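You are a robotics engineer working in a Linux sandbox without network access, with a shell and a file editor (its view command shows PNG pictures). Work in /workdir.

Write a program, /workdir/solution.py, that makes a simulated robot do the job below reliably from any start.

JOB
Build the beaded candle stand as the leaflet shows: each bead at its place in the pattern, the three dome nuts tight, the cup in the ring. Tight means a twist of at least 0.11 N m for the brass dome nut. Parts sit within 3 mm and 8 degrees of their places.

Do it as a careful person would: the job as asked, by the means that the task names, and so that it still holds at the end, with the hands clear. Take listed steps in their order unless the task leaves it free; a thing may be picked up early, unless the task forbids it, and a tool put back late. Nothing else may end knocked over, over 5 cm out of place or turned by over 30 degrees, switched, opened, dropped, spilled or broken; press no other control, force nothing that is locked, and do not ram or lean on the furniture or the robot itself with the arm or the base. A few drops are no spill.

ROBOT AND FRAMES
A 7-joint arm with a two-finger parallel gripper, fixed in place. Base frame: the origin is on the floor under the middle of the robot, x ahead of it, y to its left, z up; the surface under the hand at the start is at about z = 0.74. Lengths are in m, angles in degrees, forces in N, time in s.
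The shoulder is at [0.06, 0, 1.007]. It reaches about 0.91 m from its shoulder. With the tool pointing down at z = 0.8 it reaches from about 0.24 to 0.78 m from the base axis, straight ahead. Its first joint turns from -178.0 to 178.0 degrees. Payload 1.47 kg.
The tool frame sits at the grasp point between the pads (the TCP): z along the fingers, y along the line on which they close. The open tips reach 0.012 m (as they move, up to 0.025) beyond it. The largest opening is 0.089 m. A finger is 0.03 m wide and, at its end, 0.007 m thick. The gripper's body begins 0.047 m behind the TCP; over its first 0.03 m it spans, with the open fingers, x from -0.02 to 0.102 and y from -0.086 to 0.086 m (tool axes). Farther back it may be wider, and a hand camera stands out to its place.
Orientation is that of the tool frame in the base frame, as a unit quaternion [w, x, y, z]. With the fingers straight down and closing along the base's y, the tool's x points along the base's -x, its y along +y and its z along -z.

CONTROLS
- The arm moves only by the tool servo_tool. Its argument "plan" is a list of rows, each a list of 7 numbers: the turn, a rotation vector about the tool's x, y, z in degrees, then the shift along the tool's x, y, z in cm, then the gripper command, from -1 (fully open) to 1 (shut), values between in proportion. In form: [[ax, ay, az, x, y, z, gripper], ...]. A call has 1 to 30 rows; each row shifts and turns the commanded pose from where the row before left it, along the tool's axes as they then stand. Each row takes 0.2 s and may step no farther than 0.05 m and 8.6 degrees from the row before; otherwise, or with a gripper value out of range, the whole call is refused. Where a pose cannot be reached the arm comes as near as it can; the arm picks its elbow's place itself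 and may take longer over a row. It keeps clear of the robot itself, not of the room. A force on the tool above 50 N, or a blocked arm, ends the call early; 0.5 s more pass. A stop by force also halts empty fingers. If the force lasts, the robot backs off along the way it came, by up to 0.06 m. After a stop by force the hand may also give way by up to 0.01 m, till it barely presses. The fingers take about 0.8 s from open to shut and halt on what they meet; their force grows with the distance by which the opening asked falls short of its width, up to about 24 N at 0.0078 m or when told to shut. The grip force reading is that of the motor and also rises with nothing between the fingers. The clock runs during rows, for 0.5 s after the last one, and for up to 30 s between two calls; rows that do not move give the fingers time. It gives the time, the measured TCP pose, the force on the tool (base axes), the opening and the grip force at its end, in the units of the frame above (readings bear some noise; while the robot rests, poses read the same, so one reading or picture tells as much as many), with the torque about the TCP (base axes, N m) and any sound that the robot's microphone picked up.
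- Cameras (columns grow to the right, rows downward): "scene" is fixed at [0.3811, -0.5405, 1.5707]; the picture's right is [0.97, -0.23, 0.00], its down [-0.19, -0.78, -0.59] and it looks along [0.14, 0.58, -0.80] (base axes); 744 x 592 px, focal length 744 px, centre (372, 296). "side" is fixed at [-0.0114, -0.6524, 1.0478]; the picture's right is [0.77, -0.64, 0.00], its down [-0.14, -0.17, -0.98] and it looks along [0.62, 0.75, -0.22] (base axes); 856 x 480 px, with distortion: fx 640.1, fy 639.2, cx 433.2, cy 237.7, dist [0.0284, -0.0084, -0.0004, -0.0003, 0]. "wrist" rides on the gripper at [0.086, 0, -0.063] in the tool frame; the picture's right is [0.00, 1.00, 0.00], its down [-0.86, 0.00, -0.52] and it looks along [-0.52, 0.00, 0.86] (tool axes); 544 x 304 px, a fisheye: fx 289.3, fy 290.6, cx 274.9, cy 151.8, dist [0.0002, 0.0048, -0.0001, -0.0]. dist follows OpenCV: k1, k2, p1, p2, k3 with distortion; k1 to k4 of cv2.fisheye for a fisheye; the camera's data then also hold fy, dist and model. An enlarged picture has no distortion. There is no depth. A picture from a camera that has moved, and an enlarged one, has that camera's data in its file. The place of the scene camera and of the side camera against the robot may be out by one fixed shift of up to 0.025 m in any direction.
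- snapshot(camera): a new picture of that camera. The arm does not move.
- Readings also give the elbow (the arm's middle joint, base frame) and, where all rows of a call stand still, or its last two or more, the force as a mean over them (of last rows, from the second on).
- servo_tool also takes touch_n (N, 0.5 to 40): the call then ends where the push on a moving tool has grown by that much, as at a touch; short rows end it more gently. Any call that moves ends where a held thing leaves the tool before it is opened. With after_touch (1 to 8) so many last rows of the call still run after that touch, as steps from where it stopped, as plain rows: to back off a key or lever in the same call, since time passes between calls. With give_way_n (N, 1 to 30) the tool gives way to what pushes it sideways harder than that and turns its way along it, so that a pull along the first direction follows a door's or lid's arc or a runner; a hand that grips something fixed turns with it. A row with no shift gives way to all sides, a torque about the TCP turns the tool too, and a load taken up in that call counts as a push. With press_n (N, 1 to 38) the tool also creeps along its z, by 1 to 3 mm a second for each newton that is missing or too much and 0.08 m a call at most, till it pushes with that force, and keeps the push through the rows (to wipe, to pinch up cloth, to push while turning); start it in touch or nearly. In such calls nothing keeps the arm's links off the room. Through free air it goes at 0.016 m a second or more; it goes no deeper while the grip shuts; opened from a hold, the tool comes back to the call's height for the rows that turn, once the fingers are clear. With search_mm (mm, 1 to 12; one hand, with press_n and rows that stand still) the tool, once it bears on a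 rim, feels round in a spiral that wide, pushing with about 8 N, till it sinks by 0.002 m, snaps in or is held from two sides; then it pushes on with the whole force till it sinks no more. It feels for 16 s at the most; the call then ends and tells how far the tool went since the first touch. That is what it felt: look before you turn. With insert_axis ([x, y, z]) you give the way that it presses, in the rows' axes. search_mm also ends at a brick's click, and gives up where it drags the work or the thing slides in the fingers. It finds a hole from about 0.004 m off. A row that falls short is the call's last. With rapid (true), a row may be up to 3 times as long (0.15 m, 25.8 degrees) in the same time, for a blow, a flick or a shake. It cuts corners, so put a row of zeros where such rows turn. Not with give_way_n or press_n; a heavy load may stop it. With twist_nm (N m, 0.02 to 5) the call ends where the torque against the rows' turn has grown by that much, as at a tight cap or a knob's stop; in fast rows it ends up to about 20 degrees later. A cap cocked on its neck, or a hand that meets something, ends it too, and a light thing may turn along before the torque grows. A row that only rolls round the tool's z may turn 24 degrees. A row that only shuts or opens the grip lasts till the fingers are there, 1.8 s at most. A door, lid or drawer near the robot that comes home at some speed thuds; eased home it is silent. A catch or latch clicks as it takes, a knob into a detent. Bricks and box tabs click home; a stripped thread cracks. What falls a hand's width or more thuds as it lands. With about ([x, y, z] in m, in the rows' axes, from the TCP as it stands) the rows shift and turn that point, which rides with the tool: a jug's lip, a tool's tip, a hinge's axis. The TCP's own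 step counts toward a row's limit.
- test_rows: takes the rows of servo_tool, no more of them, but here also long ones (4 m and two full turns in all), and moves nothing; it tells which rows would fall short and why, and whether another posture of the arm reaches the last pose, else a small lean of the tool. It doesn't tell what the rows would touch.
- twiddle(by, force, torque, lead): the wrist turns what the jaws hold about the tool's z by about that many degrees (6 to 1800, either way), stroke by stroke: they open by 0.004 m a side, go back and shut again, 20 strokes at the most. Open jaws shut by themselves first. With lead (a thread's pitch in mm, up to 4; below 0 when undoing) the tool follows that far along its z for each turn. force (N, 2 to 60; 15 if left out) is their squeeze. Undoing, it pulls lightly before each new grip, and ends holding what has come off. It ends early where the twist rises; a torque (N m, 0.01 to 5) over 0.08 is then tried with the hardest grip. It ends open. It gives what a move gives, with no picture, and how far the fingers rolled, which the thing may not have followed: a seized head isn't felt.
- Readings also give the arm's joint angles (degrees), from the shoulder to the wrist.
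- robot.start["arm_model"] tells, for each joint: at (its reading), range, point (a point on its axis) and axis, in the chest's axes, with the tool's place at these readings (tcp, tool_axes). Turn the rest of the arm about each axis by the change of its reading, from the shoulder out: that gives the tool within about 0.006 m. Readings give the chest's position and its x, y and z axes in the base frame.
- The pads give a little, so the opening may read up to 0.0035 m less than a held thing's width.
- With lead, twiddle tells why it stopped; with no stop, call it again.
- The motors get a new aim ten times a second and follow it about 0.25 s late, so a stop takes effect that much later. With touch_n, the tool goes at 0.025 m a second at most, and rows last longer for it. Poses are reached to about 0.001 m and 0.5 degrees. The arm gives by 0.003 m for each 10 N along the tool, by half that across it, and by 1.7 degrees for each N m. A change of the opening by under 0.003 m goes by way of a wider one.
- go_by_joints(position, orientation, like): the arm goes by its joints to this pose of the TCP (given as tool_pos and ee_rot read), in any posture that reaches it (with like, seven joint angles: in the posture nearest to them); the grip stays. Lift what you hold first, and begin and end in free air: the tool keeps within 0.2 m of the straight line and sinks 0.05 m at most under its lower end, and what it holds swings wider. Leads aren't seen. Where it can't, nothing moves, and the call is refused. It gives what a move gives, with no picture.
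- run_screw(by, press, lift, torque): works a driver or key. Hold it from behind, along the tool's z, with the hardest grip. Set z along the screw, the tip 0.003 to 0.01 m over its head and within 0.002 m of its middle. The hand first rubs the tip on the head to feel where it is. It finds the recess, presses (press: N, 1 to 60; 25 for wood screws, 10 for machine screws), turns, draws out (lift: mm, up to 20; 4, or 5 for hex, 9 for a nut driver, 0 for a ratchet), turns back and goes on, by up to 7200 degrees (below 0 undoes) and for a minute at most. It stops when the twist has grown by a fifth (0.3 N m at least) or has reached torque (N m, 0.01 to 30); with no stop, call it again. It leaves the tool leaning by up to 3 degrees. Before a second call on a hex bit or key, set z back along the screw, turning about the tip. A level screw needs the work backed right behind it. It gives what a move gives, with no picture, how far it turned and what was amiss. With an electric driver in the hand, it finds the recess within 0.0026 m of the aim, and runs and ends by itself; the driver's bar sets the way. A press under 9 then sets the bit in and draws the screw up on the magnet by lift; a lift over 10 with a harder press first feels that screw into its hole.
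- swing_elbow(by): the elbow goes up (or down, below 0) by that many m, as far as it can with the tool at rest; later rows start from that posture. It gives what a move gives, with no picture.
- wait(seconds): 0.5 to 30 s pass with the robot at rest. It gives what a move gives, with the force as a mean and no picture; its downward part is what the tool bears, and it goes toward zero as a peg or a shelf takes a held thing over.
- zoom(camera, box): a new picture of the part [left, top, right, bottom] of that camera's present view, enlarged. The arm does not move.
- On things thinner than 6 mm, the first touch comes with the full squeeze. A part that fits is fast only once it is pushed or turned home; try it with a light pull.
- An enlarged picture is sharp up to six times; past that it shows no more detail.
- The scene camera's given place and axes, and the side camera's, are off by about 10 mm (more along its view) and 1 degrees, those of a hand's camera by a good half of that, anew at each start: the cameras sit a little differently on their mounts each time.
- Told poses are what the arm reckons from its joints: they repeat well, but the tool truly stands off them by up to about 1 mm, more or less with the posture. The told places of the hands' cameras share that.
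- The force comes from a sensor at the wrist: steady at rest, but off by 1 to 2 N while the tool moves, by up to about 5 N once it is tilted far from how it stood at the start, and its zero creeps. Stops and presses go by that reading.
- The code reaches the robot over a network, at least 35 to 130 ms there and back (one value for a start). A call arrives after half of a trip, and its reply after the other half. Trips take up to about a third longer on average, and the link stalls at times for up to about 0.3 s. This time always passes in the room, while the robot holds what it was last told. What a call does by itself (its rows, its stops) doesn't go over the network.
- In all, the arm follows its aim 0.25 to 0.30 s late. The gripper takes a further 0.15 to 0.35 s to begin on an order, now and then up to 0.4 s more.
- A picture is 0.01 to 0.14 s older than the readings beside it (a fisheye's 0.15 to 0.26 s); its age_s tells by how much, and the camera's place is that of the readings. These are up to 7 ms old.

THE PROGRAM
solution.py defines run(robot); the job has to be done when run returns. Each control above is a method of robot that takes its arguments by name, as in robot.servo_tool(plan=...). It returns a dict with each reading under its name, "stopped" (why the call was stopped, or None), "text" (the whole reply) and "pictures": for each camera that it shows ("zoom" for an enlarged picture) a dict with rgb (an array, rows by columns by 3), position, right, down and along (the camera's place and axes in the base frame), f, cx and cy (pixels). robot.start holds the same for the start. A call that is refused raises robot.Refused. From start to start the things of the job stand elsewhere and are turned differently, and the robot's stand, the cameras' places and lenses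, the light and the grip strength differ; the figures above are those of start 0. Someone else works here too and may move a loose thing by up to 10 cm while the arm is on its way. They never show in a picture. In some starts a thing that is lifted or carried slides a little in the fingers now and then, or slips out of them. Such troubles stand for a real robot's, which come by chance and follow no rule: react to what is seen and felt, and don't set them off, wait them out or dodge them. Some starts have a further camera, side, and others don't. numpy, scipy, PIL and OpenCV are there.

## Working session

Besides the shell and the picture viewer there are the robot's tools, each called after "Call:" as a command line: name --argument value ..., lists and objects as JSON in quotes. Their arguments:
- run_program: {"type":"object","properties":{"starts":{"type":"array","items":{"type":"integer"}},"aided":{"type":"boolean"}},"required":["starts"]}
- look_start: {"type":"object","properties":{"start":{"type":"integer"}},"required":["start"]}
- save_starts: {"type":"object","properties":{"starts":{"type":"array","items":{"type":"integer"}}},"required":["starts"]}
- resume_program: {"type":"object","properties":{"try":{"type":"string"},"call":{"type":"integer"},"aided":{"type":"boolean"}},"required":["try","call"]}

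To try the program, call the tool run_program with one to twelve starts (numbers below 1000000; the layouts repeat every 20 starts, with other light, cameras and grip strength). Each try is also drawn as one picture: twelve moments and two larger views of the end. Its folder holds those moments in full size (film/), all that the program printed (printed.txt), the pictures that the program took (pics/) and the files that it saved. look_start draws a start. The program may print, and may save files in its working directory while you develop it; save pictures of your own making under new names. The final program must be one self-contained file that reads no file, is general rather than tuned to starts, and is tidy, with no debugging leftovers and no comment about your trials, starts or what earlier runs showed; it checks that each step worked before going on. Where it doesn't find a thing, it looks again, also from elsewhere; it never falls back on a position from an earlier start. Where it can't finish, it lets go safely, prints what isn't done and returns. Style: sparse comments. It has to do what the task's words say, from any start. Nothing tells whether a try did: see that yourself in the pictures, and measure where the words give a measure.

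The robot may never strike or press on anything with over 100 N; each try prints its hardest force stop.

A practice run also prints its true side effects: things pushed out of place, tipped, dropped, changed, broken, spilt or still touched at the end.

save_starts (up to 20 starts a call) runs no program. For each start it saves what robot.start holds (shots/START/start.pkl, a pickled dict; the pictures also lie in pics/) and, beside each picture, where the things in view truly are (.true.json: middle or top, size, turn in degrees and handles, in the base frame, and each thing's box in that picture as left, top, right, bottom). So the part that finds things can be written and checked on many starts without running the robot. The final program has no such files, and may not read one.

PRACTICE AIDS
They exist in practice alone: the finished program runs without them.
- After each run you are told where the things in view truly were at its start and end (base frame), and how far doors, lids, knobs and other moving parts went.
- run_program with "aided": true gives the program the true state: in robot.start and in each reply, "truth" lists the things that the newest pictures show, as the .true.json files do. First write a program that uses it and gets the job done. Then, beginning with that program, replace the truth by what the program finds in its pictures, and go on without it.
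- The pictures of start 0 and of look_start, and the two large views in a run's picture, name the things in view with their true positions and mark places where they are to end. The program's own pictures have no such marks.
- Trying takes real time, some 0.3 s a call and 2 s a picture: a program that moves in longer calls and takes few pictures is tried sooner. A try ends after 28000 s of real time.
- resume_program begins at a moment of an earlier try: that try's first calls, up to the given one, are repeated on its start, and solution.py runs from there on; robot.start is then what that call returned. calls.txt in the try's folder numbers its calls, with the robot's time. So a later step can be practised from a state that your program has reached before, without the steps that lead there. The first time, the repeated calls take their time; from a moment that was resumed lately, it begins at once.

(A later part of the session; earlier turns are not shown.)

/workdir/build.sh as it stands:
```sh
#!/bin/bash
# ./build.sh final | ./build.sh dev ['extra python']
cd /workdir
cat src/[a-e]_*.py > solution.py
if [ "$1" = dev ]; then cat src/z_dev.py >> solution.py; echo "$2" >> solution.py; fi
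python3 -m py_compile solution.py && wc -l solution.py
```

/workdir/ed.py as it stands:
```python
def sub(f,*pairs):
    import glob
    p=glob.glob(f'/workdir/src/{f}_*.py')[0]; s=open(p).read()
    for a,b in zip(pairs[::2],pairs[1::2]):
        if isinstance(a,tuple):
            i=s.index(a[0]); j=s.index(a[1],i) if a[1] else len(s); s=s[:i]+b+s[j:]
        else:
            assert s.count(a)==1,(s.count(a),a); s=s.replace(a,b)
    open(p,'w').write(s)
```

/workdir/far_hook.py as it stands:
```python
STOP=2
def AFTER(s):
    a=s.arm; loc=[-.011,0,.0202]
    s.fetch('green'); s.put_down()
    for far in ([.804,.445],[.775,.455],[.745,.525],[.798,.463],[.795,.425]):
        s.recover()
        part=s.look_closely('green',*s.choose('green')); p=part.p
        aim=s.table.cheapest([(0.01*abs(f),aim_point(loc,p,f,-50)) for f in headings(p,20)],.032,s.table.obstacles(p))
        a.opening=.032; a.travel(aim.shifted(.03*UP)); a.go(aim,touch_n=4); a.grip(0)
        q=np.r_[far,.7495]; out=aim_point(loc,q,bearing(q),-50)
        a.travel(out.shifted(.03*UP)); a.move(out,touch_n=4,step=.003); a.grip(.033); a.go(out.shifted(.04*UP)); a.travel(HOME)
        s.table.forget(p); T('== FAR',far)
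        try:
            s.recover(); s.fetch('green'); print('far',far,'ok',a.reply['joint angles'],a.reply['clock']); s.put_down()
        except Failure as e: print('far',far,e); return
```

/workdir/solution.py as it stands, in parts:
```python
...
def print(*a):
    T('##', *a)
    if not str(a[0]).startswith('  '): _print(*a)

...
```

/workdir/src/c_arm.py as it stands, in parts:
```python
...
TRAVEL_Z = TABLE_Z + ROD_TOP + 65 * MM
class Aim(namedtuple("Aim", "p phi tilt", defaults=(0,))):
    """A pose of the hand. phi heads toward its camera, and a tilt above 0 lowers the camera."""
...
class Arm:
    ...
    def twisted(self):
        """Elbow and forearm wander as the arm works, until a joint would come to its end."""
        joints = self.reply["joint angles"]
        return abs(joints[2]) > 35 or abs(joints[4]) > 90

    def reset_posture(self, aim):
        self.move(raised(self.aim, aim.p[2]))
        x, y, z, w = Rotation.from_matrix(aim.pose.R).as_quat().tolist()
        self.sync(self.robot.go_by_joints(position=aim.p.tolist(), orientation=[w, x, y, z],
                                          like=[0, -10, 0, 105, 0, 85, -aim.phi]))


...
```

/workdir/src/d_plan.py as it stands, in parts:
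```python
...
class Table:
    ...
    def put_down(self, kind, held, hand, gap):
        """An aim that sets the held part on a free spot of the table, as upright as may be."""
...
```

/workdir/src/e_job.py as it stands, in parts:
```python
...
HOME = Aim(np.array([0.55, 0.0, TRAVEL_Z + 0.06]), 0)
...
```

Call:
run_program --starts '[66,46]'

```text
start 66: the program ran to its end; ended at 783 s after 576 calls; force stops 0; side effects: none; picture: runs/039_start66/film.png
truly, at the start (base frame, m): brown wooden bead middle [0.729, 0.244, 0.757], turned 42.0 degrees; brown wooden bead middle [0.475, 0.276, 0.749], turned 169.0 degrees; brown wooden bead middle [0.623, 0.322, 0.757], turned 37.0 degrees; red round bead middle [0.588, 0.215, 0.757], turned -31.0 degrees; yellow round bead middle [0.45, 0.369, 0.749], turned 69.0 degrees; blue round bead middle [0.578, 0.342, 0.757], turned -90.0 degrees; blue round bead middle [0.714, 0.431, 0.749], turned 43.0 degrees; red round bead middle [0.74, 0.285, 0.757], turned -90.0 degrees; yellow round bead middle [0.431, 0.068, 0.749], turned -110.0 degrees; yellow round bead middle [0.578, 0.285, 0.757], turned -90.0 degrees; blue round bead middle [0.761, 0.352, 0.757], turned -122.0 degrees; red round bead middle [0.674, 0.235, 0.757], turned 13.0 degrees; white faceted bead middle [0.632, 0.228, 0.757], turned -90.0 degrees; white faceted bead middle [0.686, 0.285, 0.757], turned -90.0 degrees; white faceted bead middle [0.625, 0.445, 0.749], turned 107.0 degrees; wooden top ring middle [0.692, -0.12, 0.762], turned -90.0 degrees
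truly, at the end (base frame, m): brown wooden bead middle [0.729, 0.244, 0.757], turned 42.0 degrees; brown wooden bead middle [0.475, 0.276, 0.749], turned 169.0 degrees; brown wooden bead middle [0.623, 0.322, 0.757], turned 37.0 degrees; red round bead middle [0.588, 0.215, 0.757], turned -31.0 degrees; yellow round bead middle [0.45, 0.369, 0.749], turned 69.0 degrees; blue round bead middle [0.578, 0.342, 0.757], turned -90.0 degrees; blue round bead middle [0.714, 0.431, 0.749], turned 43.0 degrees; red round bead middle [0.74, 0.285, 0.757], turned -90.0 degrees; yellow round bead middle [0.431, 0.068, 0.749], turned -110.0 degrees; yellow round bead middle [0.578, 0.285, 0.757], turned -90.0 degrees; blue round bead middle [0.761, 0.352, 0.757], turned -122.0 degrees; red round bead middle [0.674, 0.235, 0.757], turned 13.0 degrees; white faceted bead middle [0.632, 0.228, 0.757], turned -90.0 degrees; white faceted bead middle [0.686, 0.285, 0.757], turned -90.0 degrees; white faceted bead middle [0.625, 0.445, 0.749], turned 107.0 degrees; wooden top ring middle [0.692, -0.12, 0.762], turned -90.0 degrees
The stand is built.
far [0.804, 0.445] ok [-89.8, -6.1, 110.7, 141.4, 9.4, 36.8, -86.6] 204.5
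far [0.775, 0.455] ok [-86.8, -6.5, 107.6, 141.4, 10.3, 36.9, -87.3] 323.6
far [0.745, 0.525] ok [-63.2, 5.5, 86.5, 143.6, -9.3, 36.4, -69.1] 501.2
far [0.798, 0.463] ok [-89.2, -6.5, 110.3, 141.0, 9.9, 37.1, -86.8] 622.1
far [0.795, 0.425] ok [46.5, -17.2, -45.5, 156.6, -20.5, 37.5, 118.7] 772.1

start 46: the program ran to its end; ended at 706 s after 509 calls; force stops 0; side effects: none; picture: runs/039_start46/film.png
truly, at the start (base frame, m): brown wooden bead middle [0.729, 0.244, 0.757], turned 42.0 degrees; brown wooden bead middle [0.475, 0.276, 0.749], turned 169.0 degrees; brown wooden bead middle [0.623, 0.322, 0.757], turned 37.0 degrees; red round bead middle [0.588, 0.215, 0.757], turned -31.0 degrees; yellow round bead middle [0.45, 0.369, 0.749], turned 69.0 degrees; blue round bead middle [0.578, 0.342, 0.757], turned -90.0 degrees; blue round bead middle [0.714, 0.431, 0.749], turned 43.0 degrees; red round bead middle [0.74, 0.285, 0.757], turned -90.0 degrees; yellow round bead middle [0.431, 0.068, 0.749], turned -110.0 degrees; yellow round bead middle [0.578, 0.285, 0.757], turned -90.0 degrees; blue round bead middle [0.761, 0.352, 0.757], turned -122.0 degrees; red round bead middle [0.674, 0.235, 0.757], turned 13.0 degrees; white faceted bead middle [0.632, 0.228, 0.757], turned -90.0 degrees; white faceted bead middle [0.686, 0.285, 0.757], turned -90.0 degrees; white faceted bead middle [0.625, 0.445, 0.749], turned 107.0 degrees; wooden top ring middle [0.692, -0.12, 0.762], turned -90.0 degrees
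truly, at the end (base frame, m): brown wooden bead middle [0.729, 0.244, 0.757], turned 42.0 degrees; brown wooden bead middle [0.475, 0.276, 0.749], turned 169.0 degrees; brown wooden bead middle [0.623, 0.322, 0.757], turned 37.0 degrees; red round bead middle [0.588, 0.215, 0.757], turned -31.0 degrees; yellow round bead middle [0.45, 0.369, 0.749], turned 69.0 degrees; blue round bead middle [0.578, 0.342, 0.757], turned -90.0 degrees; blue round bead middle [0.714, 0.431, 0.749], turned 43.0 degrees; red round bead middle [0.74, 0.285, 0.757], turned -90.0 degrees; yellow round bead middle [0.431, 0.068, 0.749], turned -110.0 degrees; yellow round bead middle [0.578, 0.285, 0.757], turned -90.0 degrees; blue round bead middle [0.761, 0.352, 0.757], turned -122.0 degrees; red round bead middle [0.674, 0.235, 0.757], turned 13.0 degrees; white faceted bead middle [0.632, 0.228, 0.757], turned -90.0 degrees; white faceted bead middle [0.686, 0.285, 0.757], turned -90.0 degrees; white faceted bead middle [0.625, 0.445, 0.749], turned 107.0 degrees; wooden top ring middle [0.692, -0.12, 0.762], turned -90.0 degrees
The stand is built.
far [0.804, 0.445] ok [-65.8, 43.9, 88.5, 137.1, -55.4, 57.3, -40.0] 199.8
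far [0.775, 0.455] ok [-65.3, 48.7, 89.2, 136.3, -59.1, 61.2, -37.6] 317.9
far [0.745, 0.525] ok [-3.4, -13.4, 7.3, 158.2, 3.1, 35.1, 101.1] 463.4
far [0.798, 0.463] ok [-87.9, -6.8, 108.7, 141.1, 10.7, 37.2, -87.8] 578.8
far [0.795, 0.425] ok [-65.5, 44.7, 88.7, 137.1, -56.1, 58.1, -39.0] 696.0
```

```bash
cd /workdir && awk '/== FAR/{n++} n==1' runs/039_start46/trace.txt | grep -v "^   find_part (pic[0-9]*, \(white\|red\|nut\|yellow\|brown\|blue\|cup\|ring\)" | sed -e 's/ M \[[^]]*\]//' -e "s/{'mean.*//" | cut -c1-200 | sed -n 1,60p
```

```text
== FAR [0.804, 0.445]
95 servo_tool 1  t 133.4 [0.5507, -0.0001, 0.9901] phi 0.2 tilt -0.1 F [0.5, -0.2, -0.1] gap 0.0333 0.1 j3,7 97.2 -13.6 j5,6 17.8 69.7  
96 go_by_joints 0 {'position': [0.55, 0.0, 0.99], 'orientation': [0.0, 1.0, 0.0, 0.0], 'like': [0, -10, 0, 105, 0, 85, 0]} t 136.3 [0.55, 0.0002, 0.9902] phi 0.0 tilt -0.0 F [0.1, -0.4, 0.6] gap 0.033
97 servo_tool 15  t 140.0 [0.5471, 0.0808, 1.0891] phi 89.8 tilt 0.1 F [0.5, -0.4, 0.2] gap 0.0888 0.0 j3,7 7.1 -80.1 j5,6 -0.6 83.4  
104 servo_tool 8  t 144.6 [0.5473, -0.155, 1.0905] phi 89.8 tilt 0.0 F [-0.1, -0.2, 0.3] gap 0.0888 0.1 j3,7 -5.9 -108.1 j5,6 0.6 85.0  
108 servo_tool 27  t 151.8 [0.5472, 0.0804, 1.0894] phi -89.8 tilt -0.3 F [0.3, -0.5, 0.0] gap 0.0888 0.1 j3,7 3.0 99.6 j5,6 -0.5 83.8  
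116 servo_tool 8  t 156.2 [0.5469, 0.3156, 1.0894] phi -89.8 tilt -0.3 F [0.0, -0.7, 0.2] gap 0.0888 0.0 j3,7 12.5 125.7 j5,6 -5.2 90.9  
   find_part (pic124, green, [0.8059 0.4466 0.749 ]) -> [0.8131 0.4524 0.7377] lean 0.2 to -166 yaw -4.2 [0.95 0.93 0.  ]
130 servo_tool 18  t 163.7 [0.7979, 0.442, 0.9287] phi 31.2 tilt -50.1 F [0.1, -0.1, 0.4] gap 0.0499 0.0 j3,7 25.2 22.4 j5,6 -42.7 19.1  
131 servo_tool 5  t 165.3 [0.7988, 0.4418, 0.8258] phi 31.0 tilt -50.2 F [0.9, -0.1, 1.2] gap 0.0499 0.1 j3,7 18.9 25.8 j5,6 -43.8 10.9  
   find_part (pic132, green, [0.806  0.4463 0.749 ]) -> [0.8044 0.4448 0.7443] lean 0.3 to 124 yaw -3.7 [0.97 0.58 0.  ]
133 servo_tool 2  t 167.1 [0.7969, 0.4404, 0.8245] phi 31.2 tilt -50.1 F [0.7, -0.8, 0.8] gap 0.032 0.1 j3,7 18.3 26.7 j5,6 -44.1 10.2  
134 servo_tool 3 {'touch_n': 4.0} t 170.1 [0.7972, 0.4403, 0.7705] phi 30.6 tilt -50.0 F [0.5, -0.2, 0.6] gap 0.032 0.0 j3,7 16.3 26.4 j5,6 -43.0 8.5  
135 servo_tool 1  t 171.6 [0.7971, 0.4403, 0.7704] phi 30.6 tilt -50.0 F [0.4, 0.0, 0.8] gap 0.0227 28.0 j3,7 16.3 26.4 j5,6 -43.0 8.5  
136 servo_tool 3  t 172.9 [0.7972, 0.4407, 0.8256] phi 30.5 tilt -49.8 F [0.7, -0.5, 0.4] gap 0.0227 28.2 j3,7 21.4 27.9 j5,6 -47.7 11.9  
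137 servo_tool 5  t 174.9 [0.7971, 0.4405, 0.93] phi 30.7 tilt -49.7 F [1.0, 0.6, 0.7] gap 0.0227 27.7 j3,7 26.4 23.0 j5,6 -43.8 19.8  
138 servo_tool 19  t 179.4 [0.4411, 0.1323, 0.9307] phi 100.2 tilt -50.2 F [0.2, -0.5, 0.3] gap 0.0227 27.4 j3,7 96.9 -65.0 j5,6 -35.1 61.2  
139 servo_tool 8  t 181.6 [0.4416, 0.1324, 0.796] phi 100.0 tilt -50.2 F [0.7, 0.1, 0.3] gap 0.0227 28.0 j3,7 76.7 -72.6 j5,6 -47.3 51.0  
140 servo_tool 9 {'touch_n': 4.0} t 184.1 [0.4416, 0.1317, 0.7711] phi 99.6 tilt -49.8 F [0.4, 0.1, 0.3] gap 0.0227 28.4 j3,7 73.1 -73.7 j5,6 -49.1 49.3  
141 servo_tool 1  t 185.3 [0.4414, 0.1317, 0.7709] phi 99.6 tilt -49.8 F [0.5, -0.4, 0.2] gap 0.0323 0.0 j3,7 73.1 -73.7 j5,6 -49.1 49.2  
142 servo_tool 4  t 186.8 [0.4416, 0.1319, 0.8006] phi 99.6 tilt -49.7 F [0.9, -0.2, 0.6] gap 0.0323 0.0 j3,7 77.6 -71.7 j5,6 -47.2 51.7  
143 servo_tool 4  t 188.2 [0.4407, 0.1315, 0.9302] phi 99.9 tilt -50.1 F [0.0, 0.0, 0.3] gap 0.0323 0.2 j3,7 96.9 -64.9 j5,6 -35.2 61.4  
144 servo_tool 7  t 190.3 [0.4404, 0.1397, 0.9306] phi 100.1 tilt 0.2 F [0.1, -0.6, -0.1] gap 0.0504 0.0 j3,7 108.0 -44.3 j5,6 -44.9 72.6  
145 servo_tool 5  t 191.9 [0.44, 0.1395, 0.8225] phi 100.1 tilt -0.1 F [0.2, -0.5, 0.5] gap 0.0504 0.0 j3,7 88.7 -39.9 j5,6 -55.8 57.8  
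   find_part (pic146, green, [0.4401 0.1395 0.749 ]) -> [0.4398 0.1406 0.7488] lean 0.0 to -23 yaw 5.6 [0.91 0.91 0.  ]
147 servo_tool 2  t 193.8 [0.4393, 0.1406, 0.8217] phi 100.1 tilt -0.1 F [-0.1, -0.1, 0.2] gap 0.0323 0.0 j3,7 88.5 -39.6 j5,6 -55.9 57.6  
148 servo_tool 3 {'touch_n': 4.0} t 196.9 [0.4396, 0.141, 0.767] phi 100.1 tilt -0.1 F [0.2, 0.1, 0.4] gap 0.032 0.1 j3,7 76.1 -35.8 j5,6 -63.4 51.1  
149 servo_tool 1  t 198.5 [0.4397, 0.141, 0.767] phi 100.1 tilt -0.1 F [1.0, 0.0, 0.2] gap 0.0227 28.2 j3,7 76.1 -35.8 j5,6 -63.4 51.1  
150 servo_tool 3  t 199.8 [0.4392, 0.1404, 0.8224] phi 100.1 tilt -0.1 F [0.4, -0.3, -0.3] gap 0.0227 27.7 j3,7 88.5 -40.0 j5,6 -55.4 57.3  
## far [0.804, 0.445] ok [-65.8, 43.9, 88.5, 137.1, -55.4, 57.3, -40.0] 199.8
151 servo_tool 5  t 201.5 [0.4394, 0.1412, 0.9298] phi 100.1 tilt -0.1 F [-0.2, 0.1, 0.3] gap 0.0227 27.6 j3,7 107.7 -44.9 j5,6 -43.9 72.1  
152 servo_tool 2  t 202.5 [0.4, 0.1601, 0.9298] phi 100.0 tilt 0.2 F [0.6, -0.4, 0.4] gap 0.0227 27.2 j3,7 114.3 -39.4 j5,6 -43.1 71.8  
153 servo_tool 8  t 204.8 [0.3996, 0.1604, 0.7924] phi 100.0 tilt 0.2 F [0.4, -0.4, 0.3] gap 0.0227 27.7 j3,7 85.6 -33.4 j5,6 -57.6 49.5  
154 servo_tool 9 {'touch_n': 4.0} t 207.2 [0.4006, 0.1603, 0.7671] phi 100.0 tilt -0.2 F [-0.1, 0.0, 0.4] gap 0.0227 27.9 j3,7 78.3 -31.7 j5,6 -61.2 46.5  
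155 servo_tool 1  t 208.4 [0.4005, 0.1603, 0.7671] phi 100.0 tilt -0.1 F [-0.3, -0.2, 0.5] gap 0.032 0.0 j3,7 78.3 -31.7 j5,6 -61.2 46.5  
156 servo_tool 4  t 209.9 [0.3999, 0.1602, 0.797] phi 100.1 tilt -0.2 F [0.0, -0.2, 0.8] gap 0.032 0.0 j3,7 86.7 -34.6 j5,6 -56.0 50.0  
157 servo_tool 4  t 211.3 [0.3998, 0.1609, 0.9303] phi 100.0 tilt 0.0 F [0.5, -0.6, 0.5] gap 0.032 0.1 j3,7 114.3 -39.8 j5,6 -42.6 71.6  
158 servo_tool 2  t 212.4 [0.4001, 0.1603, 0.99] phi 100.1 tilt 0.0 F [0.1, -0.1, 0.4] gap 0.032 0.1 j3,7 121.2 -41.0 j5,6 -38.3 80.8  
159 go_by_joints 0 {'position': [0.55, 0.0, 0.99], 'orientation': [0.0, 1.0, 0.0, 0.0], 'like': [0, -10, 0, 105, 0, 85, 0]} t 215.6 [0.5506, 0.0002, 0.9902] phi 0.1 tilt 0.0 F [0.6, -0.4, 0.3] gap 0.0
160 servo_tool 6  t 217.6 [0.3998, 0.1605, 0.93] phi 0.1 tilt 0.0 F [0.3, -0.2, 0.2] gap 0.0499 0.0 j3,7 13.0 22.0 j5,6 4.0 56.3  
161 servo_tool 5  t 219.2 [0.4004, 0.1609, 0.8224] phi 0.0 tilt 0.1 F [0.4, -0.1, 0.2] gap 0.0499 0.0 j3,7 14.1 23.9 j5,6 1.6 35.7  
   find_part (pic162, green, [0.4005 0.16   0.749 ]) -> [0.3986 0.1605 0.7476] lean 0.1 to -93 yaw -0.1 [0.88 0.96 0.  ]
163 servo_tool 3  t 220.8 [0.4006, 0.1599, 0.9299] phi 0.0 tilt -0.0 F [0.7, -0.6, 0.0] gap 0.032 0.1 j3,7 12.9 21.4 j5,6 4.5 56.1  
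164 servo_tool 11  t 223.7 [0.3956, 0.1679, 0.93] phi -60.5 tilt -49.9 F [0.1, -0.4, 0.4] gap 0.032 0.0 j3,7 80.8 121.2 j5,6 -29.1 65.0  
165 servo_tool 6  t 225.5 [0.3952, 0.1672, 0.8006] phi -60.3 tilt -49.9 F [0.4, -0.6, 0.3] gap 0.032 0.0 j3,7 115.4 128.4 j5,6 -22.8 45.9  
166 servo_tool 1 {'touch_n': 4} t 227.3 [0.3951, 0.1674, 0.7694] phi -60.2 tilt -50.1 F [0.5, -0.5, 0.6] gap 0.032 0.0 j3,7 120.9 128.8 j5,6 -19.6 41.7  
167 servo_tool 1  t 228.7 [0.3955, 0.1677, 0.7706] phi -60.2 tilt -50.1 F [0.2, -0.7, 0.8] gap 0.0227 28.3 j3,7 120.7 128.8 j5,6 -19.6 41.8  
168 servo_tool 7  t 230.8 [0.3953, 0.1673, 0.9307] phi -60.1 tilt -49.9 F [0.3, -0.6, 0.3] gap 0.0227 27.8 j3,7 79.7 123.0 j5,6 -31.5 66.3  
169 servo_tool 19  t 235.2 [0.7673, 0.452, 0.9314] phi 33.0 tilt -50.0 F [0.5, -0.2, 0.7] gap 0.0227 28.0 j3,7 174.6 -8.2 j5,6 11.9 9.9  
170 servo_tool 8  t 237.5 [0.768, 0.451, 0.7995] phi 32.6 tilt -49.7 F [0.9, 0.1, 0.7] gap 0.0227 28.2 j3,7 175.3 -21.3 j5,6 26.7 1.0  
171 servo_tool 11 {'touch_n': 4} t 240.3 [0.7681, 0.4507, 0.7708] phi 32.6 tilt -49.7 F [1.0, 0.2, 1.0] gap 0.0227 28.2 j3,7 175.2 -25.3 j5,6 31.2 0.1  
172 servo_tool 1  t 241.8 [0.7676, 0.4509, 0.7704] phi 32.4 tilt -50.1 F [0.7, 0.3, 0.8] gap 0.0333 0.1 j3,7 176.2 -25.8 j5,6 31.2 -0.6  
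173 servo_tool 2  t 243.0 [0.7675, 0.4506, 0.8106] phi 32.6 tilt -49.9 F [0.6, -0.1, 0.7] gap 0.0333 0.1 j3,7 173.8 -25.0 j5,6 31.8 1.7  
174 servo_tool 3  t 245.0 [0.7682, 0.45, 0.9285] phi 32.6 tilt -49.9 F [1.2, -0.1, 0.5] gap 0.0333 0.1 j3,7 158.5 -27.3 j5,6 43.3 14.4  
175 servo_tool 15  t 249.4 [0.5492, 0.0012, 0.9898] phi -0.1 tilt -0.0 F [0.2, -0.1, 0.3] gap 0.0333 0.0 j3,7 113.3 -5.1 j5,6 7.0 67.8  
```

View /workdir/runs/039_start46/film.png

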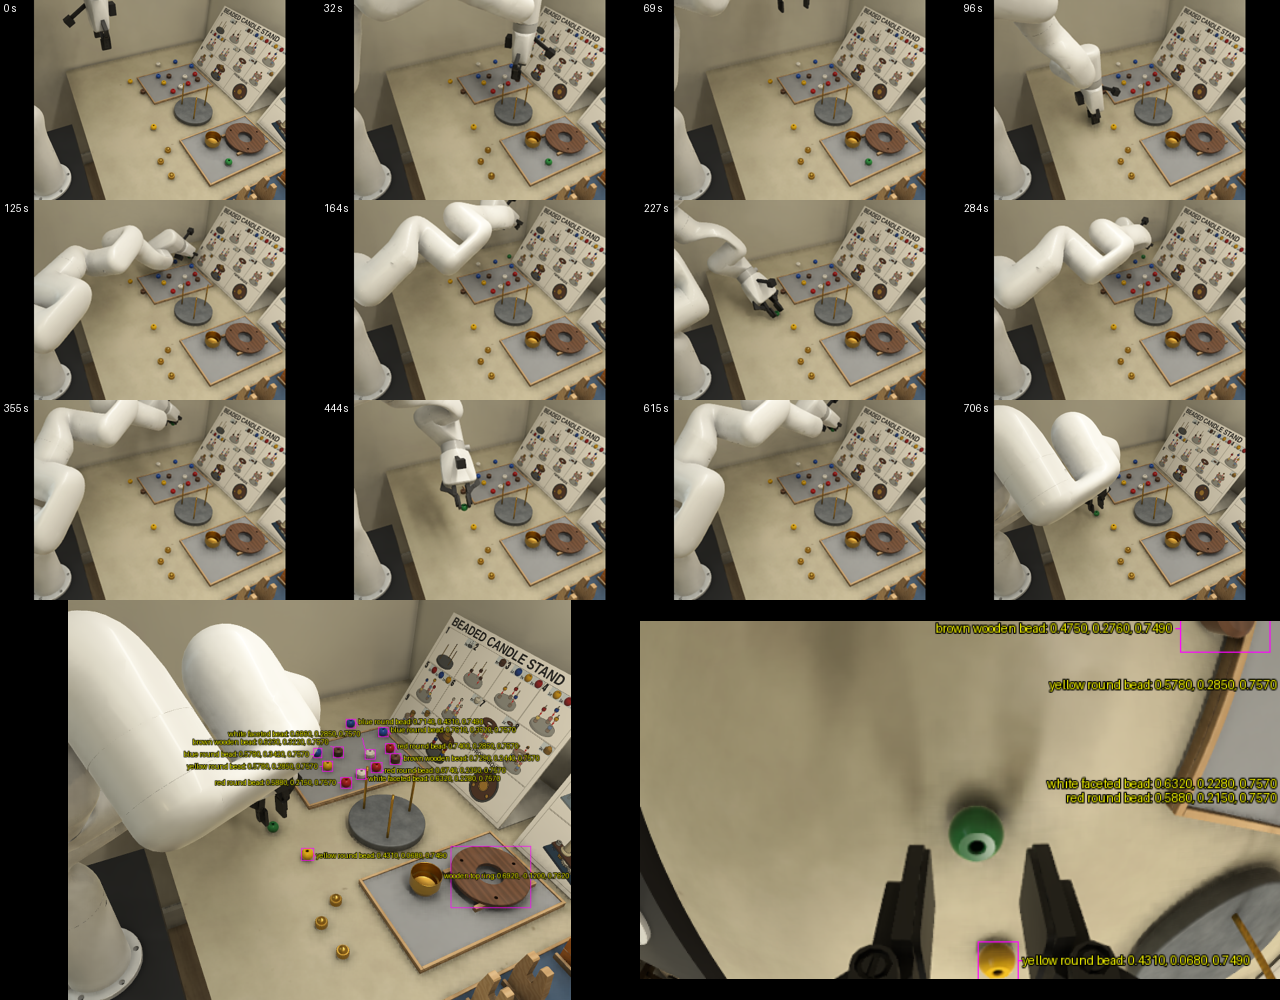

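```bash
cd /workdir && python3 - <<'E'
from ed import sub
sub('c','''    def twisted(self):
''','''    def untwist(self):
''','''        return abs(joints[2]) > 35 or abs(joints[4]) > 90
''','''        if abs(joints[2]) > 35 or abs(joints[4]) > 90:
            self.reset_posture(Aim(np.array([0.55, 0.0, TRAVEL_Z + 0.06]), 0))
''')
sub('e','''HOME = Aim(np.array([0.55, 0.0, TRAVEL_Z + 0.06]), 0)
''','','''        if arm.twisted():
            arm.reset_posture(HOME)
''','''        arm.untwist()
''','''                    return
                self.put_down()
''','''                    return
                self.put_down()
                self.arm.untwist()
''')
E
sed -i 's/a.travel(HOME)/a.rise()/; s/for far in (.*):/for far in ([.804,.445],[.745,.525],[.795,.425]):/' far_hook.py; ./build.sh dev "$(cat far_hook.py)"
```

```text
1699 solution.py
```

Call:
run_program --starts '[46]'

```text
start 46: the program ran to its end; ended at 467 s after 345 calls; force stops 0; side effects: none; picture: runs/040_start46/film.png
truly, at the start (base frame, m): brown wooden bead middle [0.729, 0.244, 0.757], turned 42.0 degrees; brown wooden bead middle [0.475, 0.276, 0.749], turned 169.0 degrees; brown wooden bead middle [0.623, 0.322, 0.757], turned 37.0 degrees; red round bead middle [0.588, 0.215, 0.757], turned -31.0 degrees; yellow round bead middle [0.45, 0.369, 0.749], turned 69.0 degrees; blue round bead middle [0.578, 0.342, 0.757], turned -90.0 degrees; blue round bead middle [0.714, 0.431, 0.749], turned 43.0 degrees; red round bead middle [0.74, 0.285, 0.757], turned -90.0 degrees; yellow round bead middle [0.431, 0.068, 0.749], turned -110.0 degrees; yellow round bead middle [0.578, 0.285, 0.757], turned -90.0 degrees; blue round bead middle [0.761, 0.352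, 0.757], turned -122.0 degrees; red round bead middle [0.674, 0.235, 0.757], turned 13.0 degrees; white faceted bead middle [0.632, 0.228, 0.757], turned -90.0 degrees; white faceted bead middle [0.686, 0.285, 0.757], turned -90.0 degrees; white faceted bead middle [0.625, 0.445, 0.749], turned 107.0 degrees; wooden top ring middle [0.692, -0.12, 0.762], turned -90.0 degrees
truly, at the end (base frame, m): brown wooden bead middle [0.729, 0.244, 0.757], turned 42.0 degrees; brown wooden bead middle [0.475, 0.276, 0.749], turned 169.0 degrees; brown wooden bead middle [0.623, 0.322, 0.757], turned 37.0 degrees; red round bead middle [0.588, 0.215, 0.757], turned -31.0 degrees; yellow round bead middle [0.45, 0.369, 0.749], turned 69.0 degrees; blue round bead middle [0.578, 0.342, 0.757], turned -90.0 degrees; blue round bead middle [0.714, 0.431, 0.749], turned 43.0 degrees; red round bead middle [0.74, 0.285, 0.757], turned -90.0 degrees; yellow round bead middle [0.431, 0.068, 0.749], turned -110.0 degrees; yellow round bead middle [0.578, 0.285, 0.757], turned -90.0 degrees; blue round bead middle [0.761, 0.352, 0.757], turned -122.0 degrees; red round bead middle [0.674, 0.235, 0.757], turned 13.0 degrees; white faceted bead middle [0.632, 0.228, 0.757], turned -90.0 degrees; white faceted bead middle [0.686, 0.285, 0.757], turned -90.0 degrees; white faceted bead middle [0.625, 0.445, 0.749], turned 107.0 degrees; wooden top ring middle [0.692, -0.12, 0.762], turned -90.0 degrees
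The stand is built.
far [0.804, 0.445] ok [9.7, 1.7, 10.5, 141.8, -0.4, 36.5, 20.6] 205.2
far [0.745, 0.525] ok [1.3, -13.7, 2.2, 158.4, 0.8, 35.4, 2.5] 345.8
far [0.795, 0.425] ok [6.8, 1.9, 13.6, 141.6, -0.9, 36.3, 21.1] 457.2
```

```bash
cd /workdir && ./build.sh final && cp solution.py final_c.py && awk 'length>100' solution.py; python3 -m pyflakes solution.py 2>&1 | head; python3 - <<'E'
import re,ast
s=open('/workdir/solution.py').read(); t=ast.parse(s)
names=[n.name for n in ast.walk(t) if isinstance(n,(ast.FunctionDef,ast.ClassDef))]+[x.id for n in t.body if isinstance(n,ast.Assign) for x in ast.walk(n.targets[0]) if isinstance(x,ast.Name)]
print([n for n in names if len(re.findall(r'\b'+n+r'\b',s))<2])
E
grep -n "HOME\|twisted\|open(" solution.py
```

```text
1555 solution.py
python3.13: No module named pyflakes
['__call__', '__matmul__']
```

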